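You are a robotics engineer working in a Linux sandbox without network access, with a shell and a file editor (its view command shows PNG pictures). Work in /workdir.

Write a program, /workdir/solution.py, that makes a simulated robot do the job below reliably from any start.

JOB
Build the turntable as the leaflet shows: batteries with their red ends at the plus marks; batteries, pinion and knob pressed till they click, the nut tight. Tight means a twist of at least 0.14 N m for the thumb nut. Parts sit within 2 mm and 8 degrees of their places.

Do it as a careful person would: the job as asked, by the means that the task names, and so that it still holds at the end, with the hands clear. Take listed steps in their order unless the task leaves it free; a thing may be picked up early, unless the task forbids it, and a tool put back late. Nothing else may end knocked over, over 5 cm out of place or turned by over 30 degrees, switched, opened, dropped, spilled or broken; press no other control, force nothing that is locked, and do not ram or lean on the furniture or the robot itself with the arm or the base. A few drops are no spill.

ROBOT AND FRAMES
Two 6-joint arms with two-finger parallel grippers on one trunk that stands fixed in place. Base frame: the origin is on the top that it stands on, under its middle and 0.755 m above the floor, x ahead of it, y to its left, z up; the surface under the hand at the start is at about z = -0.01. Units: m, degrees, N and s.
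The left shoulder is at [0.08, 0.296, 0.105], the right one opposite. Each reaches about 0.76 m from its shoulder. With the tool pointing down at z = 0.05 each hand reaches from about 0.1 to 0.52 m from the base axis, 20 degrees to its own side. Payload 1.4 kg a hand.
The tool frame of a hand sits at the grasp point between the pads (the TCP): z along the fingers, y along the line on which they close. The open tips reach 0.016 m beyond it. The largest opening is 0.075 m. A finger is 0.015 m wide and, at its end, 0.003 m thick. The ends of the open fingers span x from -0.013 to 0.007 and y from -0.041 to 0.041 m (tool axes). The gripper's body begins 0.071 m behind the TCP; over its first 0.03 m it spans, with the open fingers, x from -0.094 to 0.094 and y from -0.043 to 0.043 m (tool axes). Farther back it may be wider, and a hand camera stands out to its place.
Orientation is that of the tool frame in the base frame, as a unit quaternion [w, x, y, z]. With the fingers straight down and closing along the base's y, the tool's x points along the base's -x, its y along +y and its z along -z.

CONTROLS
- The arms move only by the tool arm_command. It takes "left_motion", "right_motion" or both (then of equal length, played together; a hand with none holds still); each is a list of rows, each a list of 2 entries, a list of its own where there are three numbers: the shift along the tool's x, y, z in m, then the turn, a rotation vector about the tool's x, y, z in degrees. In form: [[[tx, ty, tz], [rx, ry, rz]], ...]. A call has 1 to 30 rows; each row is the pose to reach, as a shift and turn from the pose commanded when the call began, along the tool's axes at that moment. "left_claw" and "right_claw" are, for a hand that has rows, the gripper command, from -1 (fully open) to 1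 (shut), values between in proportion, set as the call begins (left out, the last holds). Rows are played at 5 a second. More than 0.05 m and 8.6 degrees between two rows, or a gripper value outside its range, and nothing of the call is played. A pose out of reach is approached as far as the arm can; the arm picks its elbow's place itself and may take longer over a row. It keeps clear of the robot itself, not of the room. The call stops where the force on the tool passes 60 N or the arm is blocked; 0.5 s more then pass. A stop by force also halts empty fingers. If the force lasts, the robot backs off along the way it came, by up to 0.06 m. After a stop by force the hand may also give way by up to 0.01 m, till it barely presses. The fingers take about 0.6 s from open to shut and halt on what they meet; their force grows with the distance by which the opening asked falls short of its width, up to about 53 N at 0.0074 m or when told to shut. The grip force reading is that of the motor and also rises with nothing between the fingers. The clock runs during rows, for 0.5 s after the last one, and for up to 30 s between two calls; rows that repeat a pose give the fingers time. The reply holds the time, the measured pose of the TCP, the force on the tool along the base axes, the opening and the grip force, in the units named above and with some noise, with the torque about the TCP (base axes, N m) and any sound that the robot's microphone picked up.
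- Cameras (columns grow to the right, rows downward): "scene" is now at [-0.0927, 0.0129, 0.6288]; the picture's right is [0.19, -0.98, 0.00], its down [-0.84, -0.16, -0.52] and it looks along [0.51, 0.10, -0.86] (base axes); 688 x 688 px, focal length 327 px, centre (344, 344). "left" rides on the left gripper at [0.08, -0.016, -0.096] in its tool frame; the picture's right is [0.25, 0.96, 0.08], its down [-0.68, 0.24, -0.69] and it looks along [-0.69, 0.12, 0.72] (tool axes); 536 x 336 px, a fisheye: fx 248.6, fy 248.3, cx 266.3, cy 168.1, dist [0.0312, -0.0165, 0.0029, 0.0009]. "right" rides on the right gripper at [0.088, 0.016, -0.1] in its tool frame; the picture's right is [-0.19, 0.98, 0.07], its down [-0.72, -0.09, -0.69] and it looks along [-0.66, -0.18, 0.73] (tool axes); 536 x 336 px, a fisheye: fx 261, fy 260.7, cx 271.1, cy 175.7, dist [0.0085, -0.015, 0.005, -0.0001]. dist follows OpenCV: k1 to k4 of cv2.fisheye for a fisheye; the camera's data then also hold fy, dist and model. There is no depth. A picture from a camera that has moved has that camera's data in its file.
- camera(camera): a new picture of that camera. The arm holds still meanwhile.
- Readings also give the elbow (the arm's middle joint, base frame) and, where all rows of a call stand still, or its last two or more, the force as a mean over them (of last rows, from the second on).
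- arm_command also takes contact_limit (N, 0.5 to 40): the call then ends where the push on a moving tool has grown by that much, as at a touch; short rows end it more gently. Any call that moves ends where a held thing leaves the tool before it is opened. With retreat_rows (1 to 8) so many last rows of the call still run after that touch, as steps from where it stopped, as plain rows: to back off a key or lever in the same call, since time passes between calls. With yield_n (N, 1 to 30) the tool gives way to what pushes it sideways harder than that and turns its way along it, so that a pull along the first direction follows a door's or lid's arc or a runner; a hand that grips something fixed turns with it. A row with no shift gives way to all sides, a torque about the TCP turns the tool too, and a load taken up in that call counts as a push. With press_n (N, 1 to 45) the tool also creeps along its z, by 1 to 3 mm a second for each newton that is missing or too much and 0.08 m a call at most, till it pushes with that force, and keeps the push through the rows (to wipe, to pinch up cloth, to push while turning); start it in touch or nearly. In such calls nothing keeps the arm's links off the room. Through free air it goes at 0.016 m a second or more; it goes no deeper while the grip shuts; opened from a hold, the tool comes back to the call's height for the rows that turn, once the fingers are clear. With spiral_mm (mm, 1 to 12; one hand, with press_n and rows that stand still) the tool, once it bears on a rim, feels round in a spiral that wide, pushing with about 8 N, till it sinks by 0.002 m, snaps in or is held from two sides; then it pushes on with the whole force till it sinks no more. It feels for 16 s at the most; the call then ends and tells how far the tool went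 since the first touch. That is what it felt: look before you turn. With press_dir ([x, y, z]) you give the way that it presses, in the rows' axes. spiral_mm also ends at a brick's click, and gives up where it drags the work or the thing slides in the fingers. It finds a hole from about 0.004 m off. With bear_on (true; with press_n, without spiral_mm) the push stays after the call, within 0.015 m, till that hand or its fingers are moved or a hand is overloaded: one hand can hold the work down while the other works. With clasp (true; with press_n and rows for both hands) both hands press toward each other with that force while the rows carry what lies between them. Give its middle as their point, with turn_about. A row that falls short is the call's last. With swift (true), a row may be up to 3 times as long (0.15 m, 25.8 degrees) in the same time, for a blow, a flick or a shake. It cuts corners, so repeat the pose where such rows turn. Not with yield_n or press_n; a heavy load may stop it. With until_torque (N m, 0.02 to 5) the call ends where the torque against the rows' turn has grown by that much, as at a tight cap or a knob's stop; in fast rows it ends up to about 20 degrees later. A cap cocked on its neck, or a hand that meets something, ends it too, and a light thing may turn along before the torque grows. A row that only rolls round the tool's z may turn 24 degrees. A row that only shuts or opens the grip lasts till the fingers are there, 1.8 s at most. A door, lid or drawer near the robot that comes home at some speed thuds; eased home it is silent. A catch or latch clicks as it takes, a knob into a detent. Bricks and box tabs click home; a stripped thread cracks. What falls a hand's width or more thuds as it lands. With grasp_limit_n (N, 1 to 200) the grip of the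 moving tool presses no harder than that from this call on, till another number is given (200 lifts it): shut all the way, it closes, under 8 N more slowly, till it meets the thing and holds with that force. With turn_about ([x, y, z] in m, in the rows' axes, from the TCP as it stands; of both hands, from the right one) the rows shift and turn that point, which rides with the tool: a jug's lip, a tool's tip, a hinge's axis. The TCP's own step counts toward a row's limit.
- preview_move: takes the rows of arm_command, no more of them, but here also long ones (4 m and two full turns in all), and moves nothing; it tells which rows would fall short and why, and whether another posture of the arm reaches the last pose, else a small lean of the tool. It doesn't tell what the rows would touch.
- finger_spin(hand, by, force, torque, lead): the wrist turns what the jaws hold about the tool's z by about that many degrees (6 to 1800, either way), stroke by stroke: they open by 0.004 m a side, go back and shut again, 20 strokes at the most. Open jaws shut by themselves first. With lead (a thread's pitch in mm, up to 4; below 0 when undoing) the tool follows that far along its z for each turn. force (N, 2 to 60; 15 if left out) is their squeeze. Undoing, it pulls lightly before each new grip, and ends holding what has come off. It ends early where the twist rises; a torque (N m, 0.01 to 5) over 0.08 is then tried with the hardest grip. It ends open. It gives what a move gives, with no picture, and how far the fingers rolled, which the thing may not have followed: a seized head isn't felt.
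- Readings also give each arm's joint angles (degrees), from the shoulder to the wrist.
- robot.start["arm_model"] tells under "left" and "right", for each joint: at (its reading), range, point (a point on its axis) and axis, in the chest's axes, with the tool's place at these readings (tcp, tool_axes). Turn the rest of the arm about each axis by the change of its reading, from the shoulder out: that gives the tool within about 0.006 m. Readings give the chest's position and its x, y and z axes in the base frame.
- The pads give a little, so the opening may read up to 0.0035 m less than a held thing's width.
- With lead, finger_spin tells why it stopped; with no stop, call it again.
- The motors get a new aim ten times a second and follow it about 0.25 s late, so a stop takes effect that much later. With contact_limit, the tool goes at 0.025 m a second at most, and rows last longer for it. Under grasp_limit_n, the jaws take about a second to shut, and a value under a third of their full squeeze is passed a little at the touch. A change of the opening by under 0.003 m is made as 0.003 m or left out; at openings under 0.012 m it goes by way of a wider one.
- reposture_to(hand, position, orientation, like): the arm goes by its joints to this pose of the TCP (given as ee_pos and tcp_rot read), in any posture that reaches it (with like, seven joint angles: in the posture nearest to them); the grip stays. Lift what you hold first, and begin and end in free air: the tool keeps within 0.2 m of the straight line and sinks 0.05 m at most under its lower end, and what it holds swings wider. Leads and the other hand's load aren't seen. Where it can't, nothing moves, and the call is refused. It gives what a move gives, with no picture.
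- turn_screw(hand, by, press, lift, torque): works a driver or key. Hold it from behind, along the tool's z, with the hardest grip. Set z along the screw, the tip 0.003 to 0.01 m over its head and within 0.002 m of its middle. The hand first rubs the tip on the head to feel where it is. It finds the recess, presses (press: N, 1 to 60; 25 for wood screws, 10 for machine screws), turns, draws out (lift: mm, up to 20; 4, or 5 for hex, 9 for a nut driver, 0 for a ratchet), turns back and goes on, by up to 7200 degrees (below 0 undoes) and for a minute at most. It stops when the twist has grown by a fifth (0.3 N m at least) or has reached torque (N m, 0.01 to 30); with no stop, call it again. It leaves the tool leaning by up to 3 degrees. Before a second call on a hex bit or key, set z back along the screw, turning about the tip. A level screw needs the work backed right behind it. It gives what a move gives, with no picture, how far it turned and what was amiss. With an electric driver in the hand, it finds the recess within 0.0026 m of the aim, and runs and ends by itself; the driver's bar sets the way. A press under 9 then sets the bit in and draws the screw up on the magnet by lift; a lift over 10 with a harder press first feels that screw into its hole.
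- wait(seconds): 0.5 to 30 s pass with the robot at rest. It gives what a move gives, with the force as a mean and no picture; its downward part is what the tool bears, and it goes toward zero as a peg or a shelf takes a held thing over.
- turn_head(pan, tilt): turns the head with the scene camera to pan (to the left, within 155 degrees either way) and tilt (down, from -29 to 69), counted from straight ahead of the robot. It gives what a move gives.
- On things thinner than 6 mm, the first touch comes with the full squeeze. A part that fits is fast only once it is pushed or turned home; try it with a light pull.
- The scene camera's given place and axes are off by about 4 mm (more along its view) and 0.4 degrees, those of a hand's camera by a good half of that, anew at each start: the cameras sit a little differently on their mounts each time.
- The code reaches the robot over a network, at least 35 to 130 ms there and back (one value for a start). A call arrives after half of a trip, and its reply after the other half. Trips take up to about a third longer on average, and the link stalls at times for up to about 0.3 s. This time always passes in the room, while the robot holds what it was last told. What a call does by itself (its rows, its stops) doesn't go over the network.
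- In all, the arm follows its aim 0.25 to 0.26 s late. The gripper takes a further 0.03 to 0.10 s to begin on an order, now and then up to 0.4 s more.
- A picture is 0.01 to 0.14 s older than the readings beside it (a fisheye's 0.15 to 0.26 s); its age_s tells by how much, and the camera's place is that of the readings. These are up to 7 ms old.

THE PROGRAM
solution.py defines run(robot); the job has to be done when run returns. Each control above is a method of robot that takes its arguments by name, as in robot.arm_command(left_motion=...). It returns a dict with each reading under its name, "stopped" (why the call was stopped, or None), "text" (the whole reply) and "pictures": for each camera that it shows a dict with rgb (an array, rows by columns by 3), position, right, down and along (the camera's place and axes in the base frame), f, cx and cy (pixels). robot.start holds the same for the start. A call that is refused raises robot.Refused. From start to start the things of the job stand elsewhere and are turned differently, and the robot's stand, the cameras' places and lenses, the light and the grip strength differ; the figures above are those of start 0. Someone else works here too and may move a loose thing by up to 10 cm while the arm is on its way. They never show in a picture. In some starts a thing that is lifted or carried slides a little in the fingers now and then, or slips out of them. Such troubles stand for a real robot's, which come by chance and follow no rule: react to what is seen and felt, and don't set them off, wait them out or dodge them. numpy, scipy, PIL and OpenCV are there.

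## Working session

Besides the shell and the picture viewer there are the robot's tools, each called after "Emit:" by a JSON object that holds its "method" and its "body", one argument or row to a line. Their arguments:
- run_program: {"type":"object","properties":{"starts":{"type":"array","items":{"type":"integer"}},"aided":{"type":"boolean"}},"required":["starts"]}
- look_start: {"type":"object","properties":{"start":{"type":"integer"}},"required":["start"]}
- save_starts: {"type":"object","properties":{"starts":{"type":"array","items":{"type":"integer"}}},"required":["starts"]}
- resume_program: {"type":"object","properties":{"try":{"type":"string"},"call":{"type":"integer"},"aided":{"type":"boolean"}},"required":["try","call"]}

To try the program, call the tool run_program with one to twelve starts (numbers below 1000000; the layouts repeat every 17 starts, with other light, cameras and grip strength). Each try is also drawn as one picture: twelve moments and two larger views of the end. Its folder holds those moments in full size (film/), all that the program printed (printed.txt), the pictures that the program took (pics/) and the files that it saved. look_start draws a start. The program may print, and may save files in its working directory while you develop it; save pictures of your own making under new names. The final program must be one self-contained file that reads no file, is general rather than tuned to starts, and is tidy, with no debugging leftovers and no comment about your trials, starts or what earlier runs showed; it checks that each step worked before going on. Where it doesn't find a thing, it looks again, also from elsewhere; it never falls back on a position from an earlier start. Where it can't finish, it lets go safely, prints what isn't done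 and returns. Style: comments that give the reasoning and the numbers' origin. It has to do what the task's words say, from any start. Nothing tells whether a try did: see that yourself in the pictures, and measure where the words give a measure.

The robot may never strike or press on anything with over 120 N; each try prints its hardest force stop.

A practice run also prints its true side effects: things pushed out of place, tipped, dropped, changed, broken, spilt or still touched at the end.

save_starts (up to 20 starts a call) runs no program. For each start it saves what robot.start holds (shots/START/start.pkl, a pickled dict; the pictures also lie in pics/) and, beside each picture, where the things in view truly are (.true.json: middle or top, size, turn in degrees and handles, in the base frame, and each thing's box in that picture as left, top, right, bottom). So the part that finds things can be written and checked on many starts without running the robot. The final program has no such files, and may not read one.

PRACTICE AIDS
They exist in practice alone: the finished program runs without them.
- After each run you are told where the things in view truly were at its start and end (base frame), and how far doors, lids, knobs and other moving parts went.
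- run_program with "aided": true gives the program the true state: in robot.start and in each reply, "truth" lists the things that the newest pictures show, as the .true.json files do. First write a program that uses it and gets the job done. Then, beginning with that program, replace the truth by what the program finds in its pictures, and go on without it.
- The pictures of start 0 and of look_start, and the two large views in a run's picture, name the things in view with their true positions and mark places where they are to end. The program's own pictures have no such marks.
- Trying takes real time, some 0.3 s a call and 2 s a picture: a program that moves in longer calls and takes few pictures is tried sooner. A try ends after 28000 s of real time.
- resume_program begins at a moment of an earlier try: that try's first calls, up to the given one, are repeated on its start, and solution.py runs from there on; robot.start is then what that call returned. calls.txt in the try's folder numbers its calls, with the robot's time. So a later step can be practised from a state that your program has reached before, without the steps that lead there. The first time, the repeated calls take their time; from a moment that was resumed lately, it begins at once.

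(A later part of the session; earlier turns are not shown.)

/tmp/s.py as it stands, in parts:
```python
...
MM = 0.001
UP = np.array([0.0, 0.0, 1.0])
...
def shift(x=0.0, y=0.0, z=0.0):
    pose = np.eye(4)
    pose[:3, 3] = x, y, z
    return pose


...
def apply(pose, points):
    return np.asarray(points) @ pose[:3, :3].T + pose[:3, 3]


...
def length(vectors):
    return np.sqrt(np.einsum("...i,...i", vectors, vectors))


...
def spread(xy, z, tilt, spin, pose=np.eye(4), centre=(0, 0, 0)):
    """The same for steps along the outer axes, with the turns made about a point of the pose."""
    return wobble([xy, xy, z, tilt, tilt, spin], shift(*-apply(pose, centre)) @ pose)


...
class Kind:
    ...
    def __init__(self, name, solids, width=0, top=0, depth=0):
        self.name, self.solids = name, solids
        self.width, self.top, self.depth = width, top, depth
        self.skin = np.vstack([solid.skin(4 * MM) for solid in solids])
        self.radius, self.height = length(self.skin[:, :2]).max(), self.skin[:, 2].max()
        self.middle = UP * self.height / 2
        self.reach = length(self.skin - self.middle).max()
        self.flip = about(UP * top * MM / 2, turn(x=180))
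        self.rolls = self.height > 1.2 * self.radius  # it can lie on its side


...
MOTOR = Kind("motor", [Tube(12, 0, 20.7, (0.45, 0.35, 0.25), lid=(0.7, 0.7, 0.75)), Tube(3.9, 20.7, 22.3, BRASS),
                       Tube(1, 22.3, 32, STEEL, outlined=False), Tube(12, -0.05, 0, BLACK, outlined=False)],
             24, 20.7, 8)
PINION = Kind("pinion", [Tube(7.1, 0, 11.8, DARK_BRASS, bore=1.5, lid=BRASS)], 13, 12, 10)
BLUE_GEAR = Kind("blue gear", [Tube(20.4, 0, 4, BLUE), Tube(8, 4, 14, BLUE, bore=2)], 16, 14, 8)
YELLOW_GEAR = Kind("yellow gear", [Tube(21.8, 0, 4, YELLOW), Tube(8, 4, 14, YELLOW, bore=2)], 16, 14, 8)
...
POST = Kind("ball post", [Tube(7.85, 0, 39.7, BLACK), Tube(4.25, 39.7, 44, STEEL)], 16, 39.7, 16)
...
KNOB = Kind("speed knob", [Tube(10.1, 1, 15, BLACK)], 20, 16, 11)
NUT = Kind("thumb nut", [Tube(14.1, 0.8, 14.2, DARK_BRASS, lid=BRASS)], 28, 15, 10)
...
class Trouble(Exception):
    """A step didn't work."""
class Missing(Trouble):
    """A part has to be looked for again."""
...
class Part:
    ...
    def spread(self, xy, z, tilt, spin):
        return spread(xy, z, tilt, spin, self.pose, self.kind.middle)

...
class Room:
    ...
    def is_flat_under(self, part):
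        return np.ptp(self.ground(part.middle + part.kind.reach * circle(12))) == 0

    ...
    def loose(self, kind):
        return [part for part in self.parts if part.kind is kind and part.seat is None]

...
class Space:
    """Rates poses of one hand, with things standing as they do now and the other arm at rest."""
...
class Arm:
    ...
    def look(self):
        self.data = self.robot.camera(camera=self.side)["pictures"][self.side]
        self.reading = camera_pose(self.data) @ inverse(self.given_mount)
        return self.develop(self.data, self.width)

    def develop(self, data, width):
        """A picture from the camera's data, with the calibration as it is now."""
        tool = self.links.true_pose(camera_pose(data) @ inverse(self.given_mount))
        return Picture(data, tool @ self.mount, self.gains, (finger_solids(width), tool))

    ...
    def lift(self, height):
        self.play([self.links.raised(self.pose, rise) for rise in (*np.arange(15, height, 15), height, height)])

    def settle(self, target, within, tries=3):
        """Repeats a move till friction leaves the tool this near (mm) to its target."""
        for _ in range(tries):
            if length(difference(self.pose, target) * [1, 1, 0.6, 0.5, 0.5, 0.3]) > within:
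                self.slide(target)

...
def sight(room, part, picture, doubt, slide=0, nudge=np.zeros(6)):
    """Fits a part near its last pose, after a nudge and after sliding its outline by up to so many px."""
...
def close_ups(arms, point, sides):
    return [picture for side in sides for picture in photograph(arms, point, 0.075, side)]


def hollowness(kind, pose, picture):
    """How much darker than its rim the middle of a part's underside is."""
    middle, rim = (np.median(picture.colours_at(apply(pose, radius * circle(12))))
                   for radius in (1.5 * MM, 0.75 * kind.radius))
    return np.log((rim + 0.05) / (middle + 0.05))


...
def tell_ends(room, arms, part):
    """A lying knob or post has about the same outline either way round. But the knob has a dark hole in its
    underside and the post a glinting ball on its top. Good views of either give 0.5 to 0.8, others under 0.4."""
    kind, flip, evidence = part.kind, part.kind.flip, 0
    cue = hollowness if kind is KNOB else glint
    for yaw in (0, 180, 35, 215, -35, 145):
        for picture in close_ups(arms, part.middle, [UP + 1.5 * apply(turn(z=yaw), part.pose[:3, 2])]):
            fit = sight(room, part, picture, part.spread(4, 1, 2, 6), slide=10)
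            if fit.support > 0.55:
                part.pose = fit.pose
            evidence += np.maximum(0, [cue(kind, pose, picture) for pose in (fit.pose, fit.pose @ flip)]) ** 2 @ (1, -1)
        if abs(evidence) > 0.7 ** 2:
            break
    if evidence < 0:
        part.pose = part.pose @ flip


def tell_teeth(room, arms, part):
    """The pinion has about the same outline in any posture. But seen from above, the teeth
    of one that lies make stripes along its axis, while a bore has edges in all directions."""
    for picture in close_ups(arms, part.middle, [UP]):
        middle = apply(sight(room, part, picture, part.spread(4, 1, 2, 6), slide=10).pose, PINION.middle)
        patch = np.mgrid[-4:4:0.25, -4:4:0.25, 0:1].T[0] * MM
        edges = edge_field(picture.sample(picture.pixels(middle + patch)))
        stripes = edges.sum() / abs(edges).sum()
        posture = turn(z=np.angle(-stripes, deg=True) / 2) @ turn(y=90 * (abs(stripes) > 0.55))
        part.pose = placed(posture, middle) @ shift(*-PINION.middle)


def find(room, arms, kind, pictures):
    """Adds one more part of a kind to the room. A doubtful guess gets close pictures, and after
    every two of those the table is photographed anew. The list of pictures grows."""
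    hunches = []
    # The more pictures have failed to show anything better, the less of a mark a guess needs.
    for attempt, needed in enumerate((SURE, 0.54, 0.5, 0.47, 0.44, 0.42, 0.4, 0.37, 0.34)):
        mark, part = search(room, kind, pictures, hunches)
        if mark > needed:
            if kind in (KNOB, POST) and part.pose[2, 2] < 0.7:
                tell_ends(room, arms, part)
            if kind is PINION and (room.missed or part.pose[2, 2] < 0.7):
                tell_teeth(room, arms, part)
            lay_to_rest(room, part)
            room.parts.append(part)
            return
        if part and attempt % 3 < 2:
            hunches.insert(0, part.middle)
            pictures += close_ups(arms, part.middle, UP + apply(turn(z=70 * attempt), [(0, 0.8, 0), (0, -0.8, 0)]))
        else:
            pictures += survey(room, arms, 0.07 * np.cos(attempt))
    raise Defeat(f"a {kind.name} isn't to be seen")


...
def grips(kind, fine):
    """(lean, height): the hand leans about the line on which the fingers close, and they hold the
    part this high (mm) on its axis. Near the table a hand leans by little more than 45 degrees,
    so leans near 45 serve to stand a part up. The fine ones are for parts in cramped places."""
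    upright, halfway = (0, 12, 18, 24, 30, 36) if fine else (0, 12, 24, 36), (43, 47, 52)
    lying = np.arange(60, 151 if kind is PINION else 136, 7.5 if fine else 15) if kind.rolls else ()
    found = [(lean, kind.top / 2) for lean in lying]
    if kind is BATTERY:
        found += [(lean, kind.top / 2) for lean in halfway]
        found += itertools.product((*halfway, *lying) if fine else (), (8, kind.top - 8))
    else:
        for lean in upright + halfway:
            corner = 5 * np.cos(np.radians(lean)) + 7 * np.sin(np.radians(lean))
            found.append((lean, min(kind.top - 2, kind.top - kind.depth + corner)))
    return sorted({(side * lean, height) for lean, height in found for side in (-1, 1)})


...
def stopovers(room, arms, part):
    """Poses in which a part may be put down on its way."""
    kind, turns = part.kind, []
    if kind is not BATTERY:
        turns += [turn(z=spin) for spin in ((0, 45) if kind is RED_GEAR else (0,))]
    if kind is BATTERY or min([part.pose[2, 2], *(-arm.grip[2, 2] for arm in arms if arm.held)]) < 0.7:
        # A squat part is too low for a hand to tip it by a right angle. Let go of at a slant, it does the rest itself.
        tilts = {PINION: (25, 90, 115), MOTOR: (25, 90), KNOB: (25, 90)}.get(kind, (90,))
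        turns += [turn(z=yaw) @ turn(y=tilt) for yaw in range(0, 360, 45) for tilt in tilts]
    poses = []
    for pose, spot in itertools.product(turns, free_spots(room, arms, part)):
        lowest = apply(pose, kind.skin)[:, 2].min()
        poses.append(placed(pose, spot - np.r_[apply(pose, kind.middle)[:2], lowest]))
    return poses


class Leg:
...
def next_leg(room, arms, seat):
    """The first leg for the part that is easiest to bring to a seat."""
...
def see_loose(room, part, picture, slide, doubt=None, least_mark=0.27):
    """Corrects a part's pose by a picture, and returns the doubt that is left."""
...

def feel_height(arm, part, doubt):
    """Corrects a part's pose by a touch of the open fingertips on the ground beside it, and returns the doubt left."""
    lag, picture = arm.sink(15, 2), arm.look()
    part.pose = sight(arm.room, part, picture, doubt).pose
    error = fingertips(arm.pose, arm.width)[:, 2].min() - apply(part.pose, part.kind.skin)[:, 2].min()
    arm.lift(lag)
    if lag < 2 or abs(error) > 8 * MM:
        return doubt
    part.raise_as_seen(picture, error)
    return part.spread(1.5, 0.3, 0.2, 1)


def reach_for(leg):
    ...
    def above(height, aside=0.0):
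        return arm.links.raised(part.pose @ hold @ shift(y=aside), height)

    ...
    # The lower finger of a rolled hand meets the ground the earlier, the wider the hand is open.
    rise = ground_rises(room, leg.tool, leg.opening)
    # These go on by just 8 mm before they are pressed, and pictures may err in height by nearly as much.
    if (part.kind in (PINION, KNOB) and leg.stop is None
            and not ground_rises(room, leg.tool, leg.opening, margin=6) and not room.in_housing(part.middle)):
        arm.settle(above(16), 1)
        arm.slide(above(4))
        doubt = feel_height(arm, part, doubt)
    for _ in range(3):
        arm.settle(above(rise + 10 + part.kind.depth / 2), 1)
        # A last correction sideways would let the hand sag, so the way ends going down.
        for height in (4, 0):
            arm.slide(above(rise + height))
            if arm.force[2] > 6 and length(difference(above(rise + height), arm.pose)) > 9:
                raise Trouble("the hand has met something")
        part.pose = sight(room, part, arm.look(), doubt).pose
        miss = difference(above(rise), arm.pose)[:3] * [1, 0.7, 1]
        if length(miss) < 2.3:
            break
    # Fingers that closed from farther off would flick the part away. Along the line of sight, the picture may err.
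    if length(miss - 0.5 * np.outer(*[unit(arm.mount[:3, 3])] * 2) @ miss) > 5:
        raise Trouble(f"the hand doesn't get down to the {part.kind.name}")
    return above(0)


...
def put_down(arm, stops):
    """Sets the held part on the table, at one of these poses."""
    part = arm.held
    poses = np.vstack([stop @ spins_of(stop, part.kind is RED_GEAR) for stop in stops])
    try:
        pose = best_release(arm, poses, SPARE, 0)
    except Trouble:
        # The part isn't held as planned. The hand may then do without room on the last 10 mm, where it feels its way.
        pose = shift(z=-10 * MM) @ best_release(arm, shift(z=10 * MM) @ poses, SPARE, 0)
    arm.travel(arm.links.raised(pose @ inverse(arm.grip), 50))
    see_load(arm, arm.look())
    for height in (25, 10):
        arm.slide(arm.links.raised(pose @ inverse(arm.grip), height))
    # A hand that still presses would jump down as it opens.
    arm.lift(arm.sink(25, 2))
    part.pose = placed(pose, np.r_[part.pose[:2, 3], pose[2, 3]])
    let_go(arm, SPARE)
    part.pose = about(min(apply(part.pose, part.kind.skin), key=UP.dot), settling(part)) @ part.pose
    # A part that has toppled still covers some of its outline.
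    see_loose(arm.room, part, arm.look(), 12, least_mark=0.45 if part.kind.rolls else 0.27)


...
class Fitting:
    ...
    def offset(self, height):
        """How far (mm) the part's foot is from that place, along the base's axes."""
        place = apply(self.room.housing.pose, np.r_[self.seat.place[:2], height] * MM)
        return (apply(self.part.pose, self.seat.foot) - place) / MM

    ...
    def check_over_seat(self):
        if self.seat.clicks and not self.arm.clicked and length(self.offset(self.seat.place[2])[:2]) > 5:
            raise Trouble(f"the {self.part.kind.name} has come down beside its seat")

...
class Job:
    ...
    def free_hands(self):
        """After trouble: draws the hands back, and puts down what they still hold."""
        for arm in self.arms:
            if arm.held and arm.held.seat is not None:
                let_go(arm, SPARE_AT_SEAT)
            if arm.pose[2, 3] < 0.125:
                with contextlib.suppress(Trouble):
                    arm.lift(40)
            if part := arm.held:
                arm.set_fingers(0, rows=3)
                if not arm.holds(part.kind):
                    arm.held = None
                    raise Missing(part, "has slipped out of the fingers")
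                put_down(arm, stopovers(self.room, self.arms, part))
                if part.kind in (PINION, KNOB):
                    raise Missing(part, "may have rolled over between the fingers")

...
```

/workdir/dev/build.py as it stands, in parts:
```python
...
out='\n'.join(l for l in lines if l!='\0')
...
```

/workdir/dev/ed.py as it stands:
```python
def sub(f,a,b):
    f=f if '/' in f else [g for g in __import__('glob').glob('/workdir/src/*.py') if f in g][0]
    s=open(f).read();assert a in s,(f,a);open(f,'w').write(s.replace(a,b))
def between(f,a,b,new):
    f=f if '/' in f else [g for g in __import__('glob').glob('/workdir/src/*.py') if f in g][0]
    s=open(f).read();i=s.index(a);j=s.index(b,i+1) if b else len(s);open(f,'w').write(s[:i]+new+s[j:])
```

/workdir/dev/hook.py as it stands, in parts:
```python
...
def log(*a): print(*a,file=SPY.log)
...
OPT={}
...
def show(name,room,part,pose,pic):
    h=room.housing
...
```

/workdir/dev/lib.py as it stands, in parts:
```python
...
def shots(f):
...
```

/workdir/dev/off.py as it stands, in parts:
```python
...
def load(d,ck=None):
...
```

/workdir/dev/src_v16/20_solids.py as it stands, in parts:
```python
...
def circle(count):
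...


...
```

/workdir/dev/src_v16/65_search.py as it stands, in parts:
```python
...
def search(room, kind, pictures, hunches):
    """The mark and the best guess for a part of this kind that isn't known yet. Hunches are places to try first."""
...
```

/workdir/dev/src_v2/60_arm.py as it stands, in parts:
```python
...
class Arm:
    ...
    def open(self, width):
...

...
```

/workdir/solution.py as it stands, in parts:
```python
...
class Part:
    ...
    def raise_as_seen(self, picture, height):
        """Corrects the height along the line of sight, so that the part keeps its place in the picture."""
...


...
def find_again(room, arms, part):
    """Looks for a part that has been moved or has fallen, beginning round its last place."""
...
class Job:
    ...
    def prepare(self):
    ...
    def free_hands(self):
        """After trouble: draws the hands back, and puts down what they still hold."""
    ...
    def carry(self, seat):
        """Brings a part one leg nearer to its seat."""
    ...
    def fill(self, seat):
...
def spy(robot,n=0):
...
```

```bash
cd /workdir && python - <<'E'
import glob,re
for f in sorted(glob.glob('runs/0[5-7]*/log.txt')):
    low=None;n=0
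    for l in open(f):
        if l.startswith('LOWER'): low=float(l.split(']')[0].split('[')[1].split()[-1]);n+=1
        if l.startswith('CHECKPOINT'): low=None;n=0
        if l.startswith('SEAT') and low is not None and low>2.5: print(f[5:-8],low,n,re.sub(' +',' ',l.strip())[:80])
print()
for f in sorted(glob.glob('runs/0[5-7]*/log.txt')):
    F=0;k='';last=''
    for l in open(f):
        m=re.search(r' F \[[^,]*, [^,]*, ([^\]]*)\]',l)
        if m: F=float(m[1]);c=l.split()[0]
        if l.startswith('CHECKPOINT'): k=l[11:30]
        if l.startswith('at grasp'):
            v=[float(x) for x in l.split('[')[1].split(']')[0].split()]
            if v[2]<-2.3 and k!=last: print(f[5:-8],k,c,v[:3],F);last=k
E
```

```text
050_start62 6.15 1 SEAT battery [ 0.17 -0.38 0.72] [ 1.37 -0.08 -0. ] 0.85 53
050_start62 5.33 1 SEAT battery [-0.01 -0.31 0.66] [ 0.46 0.01 -0. ] 0.79 68
050_start62 5.11 1 SEAT battery [ 0.3 -0.16 0.32] [ 0.26 -0.02 -0. ] 0.69 72
050_start62 3.72 5 SEAT motor [ 0.12 -0.02 0.26] [-0.03 0.24 -0. ] 0.93 61
050_start63 4.51 1 SEAT battery [ 0.09 -0.21 0.45] [ 1.23 0.03 -0. ] 0.81 57
050_start63 6.23 1 SEAT battery [-0.21 0.45 0.47] [-0.22 0.49 -0. ] 0.66 68
050_start63 5.3 1 SEAT battery [ 0.18 -0.23 0.23] [-1.08 -0.16 0. ] 0.54 65
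050_start65 6.64 1 SEAT battery [-0.17 0.5 1.01] [-0.24 0.39 -0. ] 0.73 66
050_start65 5.31 1 SEAT battery [ 0.06 -0.11 0.38] [ 0.26 0.04 -0. ] 0.95 57
050_start65 5.1 1 SEAT battery [0.06 0.46 0.52] [-0.45 0.34 -0. ] 0.57 67
050_start66 6.16 1 SEAT battery [ 0.13 -0.22 0.54] [ 1.18 0.04 -0. ] 0.86 64
050_start66 5.33 1 SEAT battery [ 0.17 -0.09 0.39] [-0.52 0.16 0. ] 0.94 77
050_start66 6.08 1 SEAT battery [ 0.13 -0.19 0.21] [-0.21 0.05 0. ] 0.47 73
050_start72 4.05 1 SEAT battery [0.02 0.48 0.73] [0.36 0.28 0. ] 0.79 70
050_start72 5.34 1 SEAT battery [ 0.12 -0.16 0.46] [ 0.2 0.17 -0. ] 0.9 62
050_start72 5.48 1 SEAT battery [ 0.25 -0.27 0.32] [-2.14 -0.35 0. ] 0.79 61
050_start74 6.12 1 SEAT battery [-0.03 0.11 1.04] [ 1.05 -0.13 -0.01] 0.86 59
050_start74 5.28 1 SEAT battery [ 0.4 -0.08 0.21] [-0.47 -0.01 0. ] 0.79 71
050_start75 5.76 1 SEAT battery [ 0.1 -0.25 0.53] [ 1.54 -0.16 -0. ] 0.86 58
050_start75 5.73 1 SEAT battery [ 0.18 -0.23 0.56] [ 0.1 0.12 -0. ] 0.9 63
050_start75 5.26 1 SEAT battery [ 0.1 -0.35 0.37] [ 1.21 0.23 -0. ] 0.65 66
050_start80 5.46 1 SEAT battery [ 0.21 -0.37 0.75] [ 1.43 -0.16 -0. ] 0.92 49
050_start80 7.25 1 SEAT battery [-0.24 0.54 0.54] [-0.35 0.89 -0. ] 0.76 75
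050_start80 5.45 1 SEAT battery [ 0.3 -0.27 0.45] [-0.09 0.02 0. ] 0.82 68
050_start81 7.15 1 SEAT battery [ 0.17 -0.42 0.7 ] [ 0.67 0.12 -0. ] 0.9 48
050_start81 5.72 1 SEAT battery [ 0.03 -0.21 0.56] [ 0.15 0.14 -0. ] 0.91 68
050_start81 5.3 1 SEAT battery [ 0.34 -0.23 0.36] [-0.65 -0.15 0. ] 0.83 70
050_start81 3.33 1 SEAT speed knob [0.55 0.2 0.43] [-0.14 -0.33 -0. ] 0.87 30
053_start212 6.18 5 SEAT ball post [ 0.03 -0.08 0.17] [-0.15 -0.14 0. ] 0.77 52
055_start201 4.56 5 SEAT motor [ 0.28 -0.1 0.59] [ 0.32 0.51 -0. ] 0.88 57
055_start201 30.19 5 SEAT red gear [ 0.14 -0.14 -0.31] [ 0.16 -0.6 0.91] 0.76 134
055_start224 5.17 5 SEAT motor [ 0.25 -0.12 0.53] [-0.41 0.12 -0. ] 0.88 58
058_start226 3.52 5 SEAT motor [-0.08 0.02 0.01] [-0.61 0.63 -0. ] 0.9 60
069_start265 3.56 5 SEAT motor [-0.11 -0.25 0.12] [ 0.09 -0.02 -0. ] 0.84 62
071_start268 8.38 5 SEAT yellow gear [-0. -0.13 0.01] [-0.24 0.12 -0. ] 0.16 91
071_start278 2.68 5 SEAT ball post [0.12 0.08 0.26] [-0.18 -0.08 -0. ] 0.87 52

050_start62 battery 190 t 376.3 #199 [0.47, 1.67, -4.81] -0.3
050_start63 ball post 602 t 966 #620 [-0.55, -0.62, -2.33] 2.2
050_start65 pinion 337 t 564.1  #347 [0.23, -0.38, -3.03] 0.9
050_start66 battery 237 t 390.6 #253 [1.01, 0.56, -2.48] -0.7
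050_start72 battery 242 t 418.5 #252 [0.38, -0.2, -2.96] 2.6
050_start72 platter 730 t 1000. #742 [-0.8, -0.35, -2.4] 0.6
050_start75 battery 267 t 723.4 #277 [1.22, 3.2, -4.09] 3.2
050_start75 battery 429 t 969.1 #444 [0.38, -1.66, -2.36] 1.1
050_start75 battery 472 t 1044. #493 [0.35, 0.69, -2.52] 0.7
050_start80 thumb nut 836 t 129 #857 [4.73, 2.03, -3.94] 7.2
050_start81 speed knob 766 t 10 #778 [1.91, 2.52, -3.76] 7.9
051_start166 battery 157 t 341.2 #169 [-0.13, 1.06, -3.43] -1.3
051_start166 yellow gear 419 t 6 #426 [1.77, -0.38, -2.9] 3.3
051_start166 speed knob 803 t 11 #814 [1.43, 1.9, -5.5] 8.5
051_start166 speed knob 828 t 12 #842 [1.82, -0.96, -2.92] 5.5
051_start182 ball post 604 t 944 #616 [0.02, 1.25, -2.35] 5.6
051_start182 thumb nut 854 t 124 #882 [0.12, -0.18, -2.71] 4.8
051_start19 battery 168 t 352.0 #176 [1.08, 0.71, -2.32] 0.6
051_start199 thumb nut 859 t 129 #878 [2.18, 0.55, -3.39] 5.8
051_start25 battery 131 t 241.8 #142 [0.1, -1.26, -3.3] 6.5
051_start27 battery 246 t 430.4 #261 [-0.0, 1.47, -2.32] 1.3
051_start79 battery 228 t 438.1 #237 [0.31, 1.25, -3.45] 0.9
051_start79 motor 303 t 532.6 c #320 [1.19, -0.05, -5.39] 0.5
052_start35 motor 361 t 542.2 c #378 [1.24, -0.37, -4.97] 0.2
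052_start36 battery 241 t 448.8 #250 [-1.02, -1.02, -2.69] 1.3
052_start84 battery 259 t 452.2 #270 [2.91, 1.71, -4.34] 1.3
053_start206 battery 236 t 456.3 #251 [2.77, 1.62, -3.52] -1.9
053_start212 battery 132 t 252.9 #143 [0.85, -1.08, -2.94] 5.9
053_start212 thumb nut 857 t 129 #866 [0.07, -0.88, -2.42] -0.1
055_start200 battery 138 t 274.2 #148 [-1.79, -0.57, -3.75] -1.2
055_start200 speed knob 875 t 12 #889 [0.32, 1.68, -3.24] 6.1
055_start201 pinion 390 t 619.6  #399 [-1.63, -1.9, -2.38] 0.0
055_start202 battery 211 t 385.9 #225 [1.29, -1.76, -3.57] -1.1
055_start209 pinion 351 t 586.3  #360 [-1.18, 0.18, -3.2] 0.3
055_start209 platter 692 t 997.6 #701 [-0.44, -1.31, -2.83] 0.0
055_start216 motor 287 t 590.9 c #296 [0.86, 0.63, -2.38] 1.2
055_start224 battery 132 t 227.1 #142 [-1.24, -2.12, -3.03] 0.4
055_start224 pinion 367 t 566.7  #377 [0.82, 0.64, -4.46] 3.3
055_start224 pinion 431 t 638.8  #441 [0.44, 0.29, -2.35] 3.3
055_start228 battery 270 t 528.0 #281 [1.68, 1.76, -2.31] 0.2
055_start228 yellow gear 509 t 8 #518 [0.93, 1.8, -2.67] 2.1
058_start217 motor 345 t 586.9 c #357 [-1.16, -1.51, -5.57] 1.6
058_start217 pinion 394 t 638.3  #403 [-0.8, 0.5, -3.06] 0.7
058_start217 yellow gear 480 t 7 #489 [0.54, -0.45, -2.82] 2.2
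058_start217 speed knob 981 t 14 #1005 [2.42, 2.4, -3.32] 5.7
058_start223 battery 239 t 448.2 #252 [-0.22, 0.81, -2.86] 2.7
058_start226 platter 661 t 956.4 #671 [-1.93, -0.44, -3.22] 1.1
058_start226 thumb nut 804 t 113 #822 [-0.62, 0.75, -2.46] 0.8
058_start229 motor 343 t 533.3 c #355 [-0.93, 0.74, -2.67] 1.6
058_start229 ball post 679 t 936 #687 [-1.01, 0.91, -3.65] 4.7
058_start233 motor 305 t 577.2 c #314 [1.06, 0.69, -3.52] 1.2
058_start233 thumb nut 878 t 130 #904 [1.14, 0.41, -2.49] 5.3
058_start245 platter 971 t 1169. #980 [-0.45, -0.79, -2.72] 0.1
059_start234 battery 259 t 486.9 #281 [0.23, 0.35, -2.4] 0.0
059_start234 yellow gear 473 t 7 #480 [2.06, 0.21, -2.51] 2.6
059_start234 speed knob 932 t 14 #948 [0.79, 1.51, -2.52] 5.3
059_start242 speed knob 793 t 11 #806 [-1.14, 0.55, -4.71] -1.2
059_start250 motor 315 t 614.0 c #324 [0.89, 0.61, -3.23] -0.3
059_start255 battery 293 t 530.6 #301 [-1.05, 0.22, -2.43] 0.1
059_start255 ball post 653 t 970 #661 [-0.83, 0.25, -3.27] 10.4
059_start255 thumb nut 921 t 133 #933 [1.0, -0.12, -2.41] 0.9
059_start258 pinion 336 t 519.5  #346 [0.88, -0.06, -3.0] 1.3
061_start258 pinion 418 t 626.2  #427 [0.62, -0.37, -2.66] 2.7
063_start258 pinion 336 t 0 cpu  #346 [0.65, 0.32, -2.67] 1.9
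067_start200 battery 213 t 375.8 #221 [-0.95, 0.02, -2.52] 2.5
067_start200 yellow gear 1818 t  #1827 [-0.83, 0.01, -8.77] 5.7
067_start200 yellow gear 1841 t  #1850 [-0.14, -0.62, -7.08] 5.5
067_start200 yellow gear 1864 t  #1873 [-0.08, 0.1, -7.49] 7.9
067_start200 yellow gear 1886 t  #1895 [-1.22, 1.25, -6.45] 5.3
067_start200 yellow gear 1909 t  #1918 [0.65, -0.04, -6.56] 7.7
067_start200 yellow gear 1932 t  #1941 [0.24, -2.23, -6.85] 6.1
067_start200 yellow gear 1955 t  #1964 [-2.09, -0.21, -6.07] 4.3
067_start200 yellow gear 1978 t  #1986 [0.26, -0.24, -5.56] 3.6
067_start200 yellow gear 2000 t  #2009 [-0.33, -0.47, -5.98] 6.6
067_start200 yellow gear 2023 t  #2032 [1.58, -0.03, -6.45] 5.7
067_start200 yellow gear 2046 t  #2055 [0.78, -0.03, -4.93] 6.6
067_start200 yellow gear 2069 t  #2078 [0.17, 0.38, -4.87] 6.1
067_start200 yellow gear 2107 t  #2115 [1.09, 0.63, -6.05] 7.0
067_start200 yellow gear 2129 t  #2137 [-0.85, -0.85, -6.33] 7.5
067_start201 pinion 441 t 734.8  #457 [-0.54, -0.33, -2.53] 1.2
067_start201 pinion 643 t 1063.0 #653 [0.24, -0.44, -2.48] 2.5
067_start202 motor 342 t 594.1 c #351 [-4.06, -1.47, -2.6] 2.9
067_start202 pinion 428 t 706.0  #447 [0.22, -0.24, -3.01] -0.7
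067_start202 pinion 572 t 899.4  #582 [2.88, -0.25, -2.44] 1.2
067_start202 yellow gear 747 t 1 #756 [-0.19, -0.27, -4.37] 6.4
069_start240 blue gear 371 t 593 #380 [0.08, 1.09, -2.55] 4.1
069_start247 platter 638 t 895.6 #654 [-0.47, 0.98, -2.35] 0.5
069_start251 yellow gear 451 t 6 #459 [0.14, -0.62, -2.34] 2.2
069_start251 ball post 706 t 973 #715 [-2.64, -1.22, -2.48] 8.3
069_start259 yellow gear 468 t 7 #482 [0.02, -0.42, -2.73] 3.0
069_start263 pinion 376 t 588.2  #392 [-1.32, -0.15, -3.26] -0.3
069_start265 battery 175 t 345.6 #182 [-0.96, 1.18, -2.83] 2.0
069_start265 speed knob 804 t 11 #827 [-0.95, 1.06, -2.42] 1.0
069_start272 battery 194 t 365.6 #203 [-0.97, 2.81, -3.05] 0.1
069_start275 platter 705 t 953.2 #715 [0.53, 0.72, -2.43] -0.3
070_start251 ball post 706 t 0 c #715 [-1.46, -1.18, -3.2] 9.4
071_start235 pinion 347 t 536.8  #364 [0.12, -0.25, -4.5] 0.7
071_start236 platter 674 t 902.4 #689 [0.39, 0.37, -3.44] 1.0
071_start266 battery 169 t 292.8 #178 [-1.4, 0.99, -4.22] -0.3
071_start268 battery 144 t 279.6 #154 [0.65, 1.13, -4.56] 3.3
071_start268 yellow gear 468 t 6 #475 [2.17, 0.12, -4.93] 2.0
071_start268 yellow gear 489 t 6 #498 [1.18, -0.67, -5.07] 2.9
071_start278 platter 729 t 995.7 #739 [0.82, 1.38, -2.63] 0.9
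071_start278 speed knob 797 t 10 #806 [-2.44, 1.1, -3.11] -1.9
071_start291 motor 300 t 508.5 c #318 [-0.51, 0.77, -4.06] 1.7
071_start305 battery 135 t 252.4 #144 [0.72, 2.85, -3.41] 0.1
071_start305 platter 702 t 955.7 #712 [1.17, -1.27, -3.2] 0.8
```

```bash
cd /workdir && sed -n 128,246p src/65_search.py; sed -n '/^def close_ups/,/^def tell_ends/p' src/75_survey.py; grep -n "def only" -A22 dev/lib.py dev/hook.py | cut -c1-200 | head -40; grep -n "def dev_run" -A32 dev/hook.py | cut -c1-200
```

```text
    core = apply(pose, kind.middle + 0.7 * (kind.skin[::1 + len(kind.skin) // 80] - kind.middle))
    rays = unit(core - picture.eye)
    depth, colours = cast_rays([(kind.solids, pose)], picture.eye, rays)
    shown = picture.sees(core) & (depth < cast_rays(room.beside(part), picture.eye, rays)[0])
    alike = likeness(picture.colours_at(core)[shown], colours[shown], 0.5, 2.0 if kind.solids[0].mirrors else 1.0)
    return alike.sum() / max(shown.sum(), len(core) / 2)


def mark_of(room, part, fit, picture):
    """How much a fit looks like the part, by its edges and its colours, from 0 to 1."""
    return (fit.support + fit.weakest) / 2 * resemblance(room, part, fit.pose, picture) ** 0.4


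def postures(room, kind, body, place):
    """The ways in which a part may rest with this body of it over a place."""
    turns = [turn(z=spin) for spin in ((0, 30, 60) if kind is RED_GEAR else (0,))]
    if kind.rolls:
        turns += [turn(z=yaw) @ turn(y=90) for yaw in range(0, 360, 24)]
    grounds = room.ground(place + kind.reach * circle(12))
    rests = list(itertools.product(turns, set(grounds)))
    if len(rests) > len(turns):
        # It may also lean on the board's edge.
        downhill = unit((grounds.mean() - grounds) @ circle(12))
        rests += [(swing(UP, UP + downhill * np.ptp(grounds) / kind.reach) @ pose, grounds.min()) for pose in turns]
    poses = []
    for pose, ground in rests:
        x, y, _ = place - apply(pose, UP * (body.bottom + body.top) / 2)
        poses.append(placed(pose, (x, y, ground - apply(pose, kind.skin)[:, 2].min())))
    return poses


def settling(part):
    """The turn by which a part comes to stand or to lie, whichever is nearer."""
    axis = part.pose[:3, 2]
    return swing(axis, UP * np.sign(axis[2]) if abs(axis[2]) > 0.7 else axis * [1, 1, 0])


def lay_to_rest(room, part):
    """Takes a tilt and a height out of a part's pose that are more likely the fit's error than true."""
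    tilt = np.radians(length(difference(np.eye(4), settling(part))))
    if tilt * part.kind.reach < (5 if room.is_flat_under(part) else 2.5) * MM:
        part.pose = about(part.middle, settling(part)) @ part.pose
    part.pose = shift(z=max(0, room.sunk(part) - 1 * MM)) @ part.pose


def near_views(pictures, place):
    """Up to three pictures that show a place from about as near as any does."""
    views = sorted((view for view in pictures if view.sees(place + 0.015 * circle(8)).all()),
                   key=lambda view: length(view.eye - place))
    return [view for view in views[:3] if length(view.eye - place) < 1.5 * length(views[0].eye - place)]


def rate(room, part, views):
    """Fits a guess to some pictures, and gives it a mark from 0 to 1."""
    if not views:
        return 0
    # The guess may be off by much of the part's length, but hardly in height.
    part.pose = sight(room, part, views[0], part.spread(20, 1.5, 6, 10), slide=18).pose
    doubt, marks, counts = part.spread(5, 2, 8, 10), [0], [1]
    for view in views:
        fit = sight(room, part, view, doubt, slide=6)
        marks.append(mark_of(room, part, fit, view))
        counts.append(fit.count)
        if max(marks) < 0.25:
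            break
        if view is views[0] or fit.support > 0.5:
            part.pose, doubt = fit.pose, fit.doubt + part.spread(1.5, 0.7, 0.3, 0.3)
    return np.average(marks, weights=counts)


def plausibility(room, part):
    """Under 1 for a guess that cuts into something known, that floats, that lies
    although such parts mostly stand, or that is where a hand has gone in vain."""
    kind, points = part.kind, apply(inverse(part.pose), room.off_floor(room.points()))
    inside = (length(points[:, :2]) < kind.radius - 3 * MM) & (abs(points[:, 2] - kind.height / 2) < kind.height / 2)
    impossible = inside.sum() > 5 or room.sunk(part) < -15 * MM
    lying = {BATTERY: 1, POST: 0.95, KNOB: 0.95}.get(kind, 0.9 if room.missed else 0.8)
    misses = sum(length(place - part.middle) < 0.02 for place in room.missed)
    return (0.75 if impossible else 1) * (lying if part.pose[2, 2] < 0.7 else 1) * 0.9 ** min(misses, 3)


def search(room, kind, pictures, hunches):
    """The mark and the best guess for a part of this kind that isn't known yet. Hunches are places to try first."""
    known, best = room.off_floor(room.points(without=room.board)), (0, None)
    hidden = [cv2.resize(blotted(view.pixels(known)[:, ::-1] / 4 - 0.4, view.size[::-1] // 4), view.size)
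              for view in pictures]

    def suggest(body, cue):
        images = (np.where(mask, np.nan, cue(view, body)) for view, mask in zip(pictures, hidden))
        # At this height there is the body, whether it stands or lies.
        seen = from_above(pictures, images, room.ground(TABLE) + min(body.top, 2 * kind.radius) - 2 * MM)
        seen *= 1 - blotted((known - TABLE[0, 0])[:, :2] / CELL, seen.shape)
        return [(body, place) for place in patches(room, seen, body.radius, 8)]

    def colour(view, body):
        return likeness(view.smooth, body.shades[1], 0.5, 0.9) * view.standing_out

    def shape(view, body):
        return view.roundness(0.8 * view.focal[0] * body.radius / (view.eye[2] - room.level))

    def seeds():
        yield from ((kind.solids[0], place) for place in hunches)
        by_colour = [*itertools.chain(*zip(*(suggest(body, colour) for body in kind.solids[:2])))]
        yield from by_colour[:4]
        # Bright metal takes on the colours of what is round it.
        yield from suggest(kind.solids[0], shape)
        yield from by_colour[4:]

    for body, place in seeds():
        views = near_views(pictures, place)
        for pose in postures(room, kind, body, place):
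            part = Part(kind, pose)
            mark = rate(room, part, views)
            if mark > best[0]:
                best = max(best, (mark * plausibility(room, part), part), key=lambda entry: entry[0])
        log('search', kind.name, place * 1e3, best[0])
        if best[0] > SURE:
            break
    return best
def close_ups(arms, point, sides):
    return [picture for side in sides for picture in photograph(arms, point, 0.075, side)]


def hollowness(kind, pose, picture):
    """How much darker than its rim the middle of a part's underside is."""
    middle, rim = (np.median(picture.colours_at(apply(pose, radius * circle(12))))
                   for radius in (1.5 * MM, 0.75 * kind.radius))
    return np.log((rim + 0.05) / (middle + 0.05))


def glint(kind, pose, picture):
    """How much a small spot near a part's top outshines what is round it."""
    spots = cv2.morphologyEx(np.log(picture.smooth + 0.1), cv2.MORPH_TOPHAT, np.ones((5, 5))).max(-1)
    near = np.mgrid[-3:4, -3:4, -3:8].reshape(3, 1, -1).T + kind.top * UP
    return picture.sample(picture.pixels(apply(pose, near * MM)), spots).max()


def tell_ends(room, arms, part):
dev/hook.py:84:def only(*wanted):
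dev/hook.py-85-    """fix for a first checkpoint used from the true start: build only the parts nearest to these (name, x, y)"""
dev/hook.py-86-    def fix(job):
dev/hook.py-87-        room=job.room;parts=[min((p for p in room.parts if n in p.kind.name),key=lambda p:length(p.middle[:2]*1e3-(x,y))) for n,x,y in wanted]
dev/hook.py-88-        seats=[]
dev/hook.py-89-        for p in parts: seats.append([s for s in job.seats if s.kind is p.kind and s not in seats][0])
dev/hook.py-90-        job.seats=seats;Room.loose=lambda s,kind:[p for p in s.parts if p.kind is kind and p.seat is None and (p in parts or p not in first)];first=list(room.parts)
dev/hook.py-91-    return fix
dev/hook.py-92-def drops(skip=()):
dev/hook.py-93-    """lets go of each kind of part once, early in its first carry"""
dev/hook.py-94-    fly=Arm.fly;done=set(skip);fill=Job.fill
dev/hook.py-95-    def f(s,target,width=None):
dev/hook.py-96-        if s.held and s.held.kind.name not in done:
dev/hook.py-97-            done.add(s.held.kind.name);rng=np.random.default_rng(SPY.n)
dev/hook.py-98-            way=free_way(s,target,s.width,.2)[:3]
dev/hook.py-99-            s.play(way+[way[-1]@turn(y=rng.uniform(-15,15)*(s.held.kind is not PLATTER))])
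dev/hook.py-100-            log('DROP',s.held.kind.name,s.pose[:3,3]*1e3)
dev/hook.py-101-            with contextlib.suppress(Trouble): s.set_fingers(s.width+6)
dev/hook.py-102-            raise Trouble('the held thing left the tool (test)')
dev/hook.py-103-        return fly(s,target,width)
dev/hook.py-104-    def g(s,seat):
dev/hook.py-105-        try: fill(s,seat)
dev/hook.py-106-        except Defeat as e:
57:def dev_run(robot,ck=None,**opt):
58-    import traceback
59-    OPT.update(opt)
60-    try:
61-        if ck:
62-            r=spy(robot,int(ck.split('ck')[-1][:-4]));job=pickle.load(open('/workdir/runs/'+ck,'rb'))
63-            for a in job.arms: a.robot=r;a.note(r.start);a.aim=a.reading
64-            if 'fix' in opt: opt['fix'](job)
65-        else:
66-            job=Job(spy(robot));job.prepare()
67-        job.build();log('BUILT');print('built')
68-        for a in job.arms: a.park()
69-    except Exception as e:
70-        log(traceback.format_exc());print('ended',repr(e))
71-KINDS_BY_NAME={k.name:k for k in list(globals().values()) if isinstance(k,Kind)}
72-def _kind(n): return KINDS_BY_NAME[n]
73-Kind.__reduce__=lambda s:(_kind,(s.name,)) if KINDS_BY_NAME[s.name] is s else (Kind,(s.name,s.solids,s.width,s.top,s.depth))
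74-
75-def _block_state(s,d):
76-    s.__dict__.update(d);s.bounds=np.r_[s.planes,np.c_[np.eye(3),-s.high],np.c_[-np.eye(3),s.low]]
77-Block.__setstate__=_block_state
78-Tube.mirrors=Block.mirrors=False
79-_ki=Kind.__init__;Kind.__init__=lambda s,*a:_ki(s,*a[:5]);Room.missed=[];Room.failed=[]
80-Part.visits=0;Seat.filled=False
81-def no_press():
82-    p=Arm.press
83-    Arm.press=lambda s,point,least,most: None if s.held and most>10 else p(s,point,least,most)
84-def only(*wanted):
85-    """fix for a first checkpoint used from the true start: build only the parts nearest to these (name, x, y)"""
86-    def fix(job):
87-        room=job.room;parts=[min((p for p in room.parts if n in p.kind.name),key=lambda p:length(p.middle[:2]*1e3-(x,y))) for n,x,y in wanted]
88-        seats=[]
89-        for p in parts: seats.append([s for s in job.seats if s.kind is p.kind and s not in seats][0])
```

```bash
cd /workdir && cat > /tmp/e.py <<'E'
import sys;sys.path.insert(0,'dev')
from ed import *
sub('25',"self.rolls = self.height > 1.2 * self.radius","self.rolls = self.height > 0.9 * self.radius")
sub('75','''def tell_teeth(room, arms, part):''','''def tell_top(room, arms, part):
    """A knob or a nut that has fallen on its head shows the hole in its underside."""
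    for picture in close_ups(arms, part.middle, [UP]):
        pose = sight(room, part, picture, part.spread(4, 1, 2, 6), slide=10).pose @ part.kind.flip
        log('NOTE top', [round(hollowness(part.kind, pose @ shift(*1.2 * MM * side), picture), 2) for side in circle(6)]); show('top', room, part, pose, picture)
        if max(hollowness(part.kind, pose @ shift(*1.2 * MM * side), picture) for side in circle(6)) > 0.4:
            part.pose = pose


def tell_teeth(room, arms, part):''')
sub('75','''                tell_ends(room, arms, part)
''','''                tell_ends(room, arms, part)
            elif kind in (KNOB, NUT) and room.missed and part.pose[2, 2] > 0.7:
                tell_top(room, arms, part)
''')
sub('75',"if kind in (KNOB, POST) and part.pose[2, 2] < 0.7:","if kind in (KNOB, NUT, POST) and part.pose[2, 2] < 0.7:")
sub('75','''    """A lying knob or post has about the same outline either way round. But the knob has a dark hole in its
    underside and the post a glinting ball on its top. Good views of either give 0.5 to 0.8, others under 0.4."""''',
'''    """A lying knob, nut or post has about the same outline either way round. But the post has a glinting ball on its
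    top and the others a dark hole in their underside. Good views of either give 0.5 to 0.8, others under 0.4."""''')
sub('75',"cue = hollowness if kind is KNOB else glint","cue = glint if kind is POST else hollowness")
sub('80',"151 if kind is PINION else 136","151 if kind in (PINION, KNOB, NUT) else 136")
sub('80',"tilts = {PINION: (25, 90, 115), MOTOR: (25, 90), KNOB: (25, 90)}.get(kind, (90,))",
"tilts = {PINION: (25, 90, 115), MOTOR: (25, 90), KNOB: (25, 90, 115), NUT: (30, 90, 110)}.get(kind, (90,))")
sub('85','''    see_loose(arm.room, part, arm.look(), 12, least_mark=0.45 if part.kind.rolls else 0.27)''',
'''    see_loose(arm.room, part, arm.look(), 12, least_mark=0.45 if part.kind.rolls and part.kind is not NUT else 0.27)''')
sub('95','''                if part.kind in (PINION, KNOB):
                    raise Missing(part, "may have rolled over between the fingers")''','''                if part.kind in (PINION, KNOB, NUT):
                    raise Missing(part, "may be the wrong way up")''')
between('85','def feel_height','    lag, picture','''def feel_height(arm, part, doubt, ledge=0):
    """Corrects a part's pose by a touch of the open fingertips on the ground beside
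    it, or on a ledge this high (m) on it. Returns the doubt that is left."""
''')
sub('85',"apply(part.pose, part.kind.skin)[:, 2].min()\n    log('NOTE felt'","apply(part.pose, part.kind.skin)[:, 2].min() - ledge\n    log('NOTE felt'")
sub('85',"abs(error) > 8 * MM:","abs(error) > 8 * MM + ledge:")
sub('85','''        if length(miss) < 2.3:
            break
''','''        if length(miss) < 2.3:
            break
        if part.kind in (BLUE_GEAR, YELLOW_GEAR) and attempt == 0 and miss[2] < -2 and room.is_flat_under(part):
            # The fingertips may stand on the gear's wheel, which is then higher than it seemed.
            doubt = feel_height(arm, part, doubt, part.kind.solids[0].top)
''')
sub('85','''    for _ in range(3):
        arm.settle(above(rise + 10''','''    for attempt in range(3):
        arm.settle(above(rise + 10''')
sub('90','''        arm.lift(lag)
        self.check_over_seat()
''','''        arm.lift(lag)
        # Pictures err in height by less. Such a gear may stand on its pin's tip, and would fall if let go of.
        if seat.kind in (BLUE_GEAR, YELLOW_GEAR) and self.offset(height)[2] - lag > 6:
            raise Trouble(f"the {seat.kind.name} doesn't slide down its pin")
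        self.check_over_seat()
''')
sub('90',"self.offset(height)[2] - lag > 6","self.offset(height)[2] > 6")
sub('90',"        # Pictures err in height by less. Such a gear may stand on its pin's tip, and would fall if let go of.","        # A gear that stays this high may stand on its pin's tip, and would fall if let go of.")
E
python /tmp/e.py && python dev/build.py /tmp/s.py; sed -n 1,19p src/20_solids.py | tail -10
cat > /tmp/t2.py <<'E'
import sys;sys.path.insert(0,'dev')
from off import *
import time
Space.refusal=lambda *a:0
d=sys.argv[1]
sh=shots(d+'/shots.pk');out=[]
for f in sorted(glob.glob(d+'/ck*.pkl'),key=lambda f:int(f.split('ck')[-1][:-4])):
    n=int(f.split('ck')[-1][:-4]);job=pickle.load(open(f,'rb'));kind=job.seats[0].kind
    if kind not in (NUT,KNOB): continue
    A={a.side:a for a in job.arms};room=job.room;part=room.loose(kind)[0]
    for s in [s for s in sh if s['n']>n][:2]:
        picture=A[s['cam']].develop(s,s['read'][s['cam']+'_gripper_width']*1e3)
        fit=sight(room, part, picture, part.spread(4, 1, 2, 6), slide=10);pose=fit.pose@kind.flip
        out.append(f"{kind.name[-3:]}{n}:{max(hollowness(kind, pose @ shift(*1.2 * MM * side), picture) for side in circle(6)):.2f}")
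print(d[5:],*out)
if '291' in d:
    job=pickle.load(open(d+'/ck891.pkl','rb'));room=job.room;part=room.loose(NUT)[0];part.pose=part.pose@NUT.flip
    t=time.time();leg=next_leg(room,job.arms,job.seats[0]);print(time.time()-t,leg.stop[:3,2],leg.tool[:3,2])
E
for d in runs/071_start{266,267,235,236,305,256,278}; do python /tmp/t2.py $d & done; wait; python /tmp/t2.py runs/071_start291; grep "^plan" /tmp/off.log
```

```text
undefined set() unused set()
unused in cast {'lying'}
unused in outline {'eye'}
2486 lines
        self.radius, self.bore = radius * MM, bore * MM
        self.bottom, self.top = bottom * MM, top * MM
        self.centre = np.array([at[0], at[1], 0]) * MM
        self.low = self.centre + np.array([-radius, -radius, bottom]) * MM
        self.high = self.centre + np.array([radius, radius, top]) * MM
        self.outlined, self.mirrors = outlined, lid is not None
        # The light comes from above: walls are dimmer than tops, bores dimmer still.
        colour = np.array(colour, float)
        self.shades = np.array([0.8 * colour, colour if lid is None else lid, 0.55 * colour])

071_start236 nob748:0.02 nob748:0.02 nut795:0.02 nut795:0.02 nut826:-0.00 nut826:0.01
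071_start266 nob712:0.01 nob712:0.02 nob801:0.00 nob801:0.02 nut848:0.00 nut848:0.01 nut875:0.01 nut875:0.00
071_start256 nob773:0.04 nob773:0.07 nob800:0.03 nob800:0.05 nut855:0.01 nut855:0.03 nut881:-0.07 nut881:0.02
071_start267 nob783:0.04 nob783:0.06 nob821:0.02 nob821:0.03 nut871:-0.05 nut871:-0.14 nut916:-0.06 nut916:-0.02 nut937:-0.07 nut937:0.00
071_start305 nob778:0.04 nob778:0.10 nob807:0.02 nob807:0.01 nut858:0.01 nut858:-0.00 nut887:-0.05 nut887:0.02
071_start278 nob797:0.03 nob797:0.04 nob834:-0.01 nob834:-0.01 nut880:0.01 nut880:-0.02 nut914:-0.01 nut914:0.03
071_start235 nob718:0.01 nob718:-0.01 nob777:0.03 nob777:0.00 nut824:0.00 nut824:-0.01 nut844:0.01 nut844:-0.04 nut868:-0.08 nut868:0.03
071_start291 nob721:0.01 nob721:0.02 nut766:0.02 nut766:0.03 nut817:0.02 nut817:0.01 nut863:0.78 nut863:0.91 nut891:1.63 nut891:1.03 nut987:1.48 nut987:0.93 nut1081:1.62 nut1081:1.13 nut1174:1.52 nut1174:1.08 nut1274:1.77 nut1274:1.06 nut1368:1.58 nut1368:1.00 nut1461:1.69 nut1461:0.71 nut1555:1.33 nut1555:0.97 nut1649:1.72 nut1649:1.08 nut1741:1.56 nut1741:1.06 nut1833:1.65 nut1833:1.13
31.756776809692383 [-0.66  0.66 -0.34] [ 0.09 -0.6  -0.8 ]
plan thumb nut [139.61 -10.95   3.1 ] 1 inf []
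plan thumb nut [139.61 -10.95   3.1 ] 1.3 28.5 [[140.0, -11.0, 10.0], (0, 142.0, 8.0), [145.0, 45.0, 13.0], (0, 98.0, 8.0), [205.0, 25.0, 9.0], (0, 60.0, 8.0), [143.0, 47.0, 2.0], (0, 0.0, 10.0), [276.0, 220.0, 80.0]]
```

```bash
cd /workdir && cat >> dev/hook.py <<'E'
def flips(robot):
    import traceback
    OPT.update(troubles=12)
    try:
        job=Job(spy(robot));job.prepare();room=job.room
        kind=NUT if int(robot.start['left_ee_pos'][0]*1e4+robot.start['right_ee_pos'][1]*1e4)%3 else KNOB
        seats=job.seats;seat=[s for s in seats if s.kind is kind][0]
        g=globals();sl=g['see_loose']
        def low(room,part,picture,slide,doubt=None,**k):
            d=sl(room,part,picture,slide,doubt,**k)
            if part.kind is YELLOW_GEAR and slide==6 and part.visits==0: part.raise_as_seen(picture,-4*MM)
            return d
        g['see_loose']=low
        job.fill([s for s in seats if s.kind is YELLOW_GEAR][0])
        part=room.loose(kind)[0];part.pose=part.pose@kind.flip
        for rnd in range(2):
            for _ in range(7):
                try:
                    part=room.loose(kind)[0]
                    if part.pose[2,2]>.7: break
                    log('CHECKPOINT',kind.name,SPY.n);job.carry(seat)
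                except Trouble as t:
                    log('TROUBLE',t);print(t)
                    try: job.free_hands()
                    except Missing as m: t=m
                    if isinstance(t,Missing): find_again(room,job.arms,t.part)
            find_again(room,job.arms,room.loose(kind)[0]);print(kind.name,rnd,room.loose(kind)[0].pose[2,2].round(2),SPY.n)
    except Exception as e:
        log(traceback.format_exc());print('ended',repr(e))
E
printf "import sys;sys.path.insert(0,'/workdir/dev');import lib\ndef run(robot): lib.flips(robot)\n" > solution.py; nproc
```

```text
2
```

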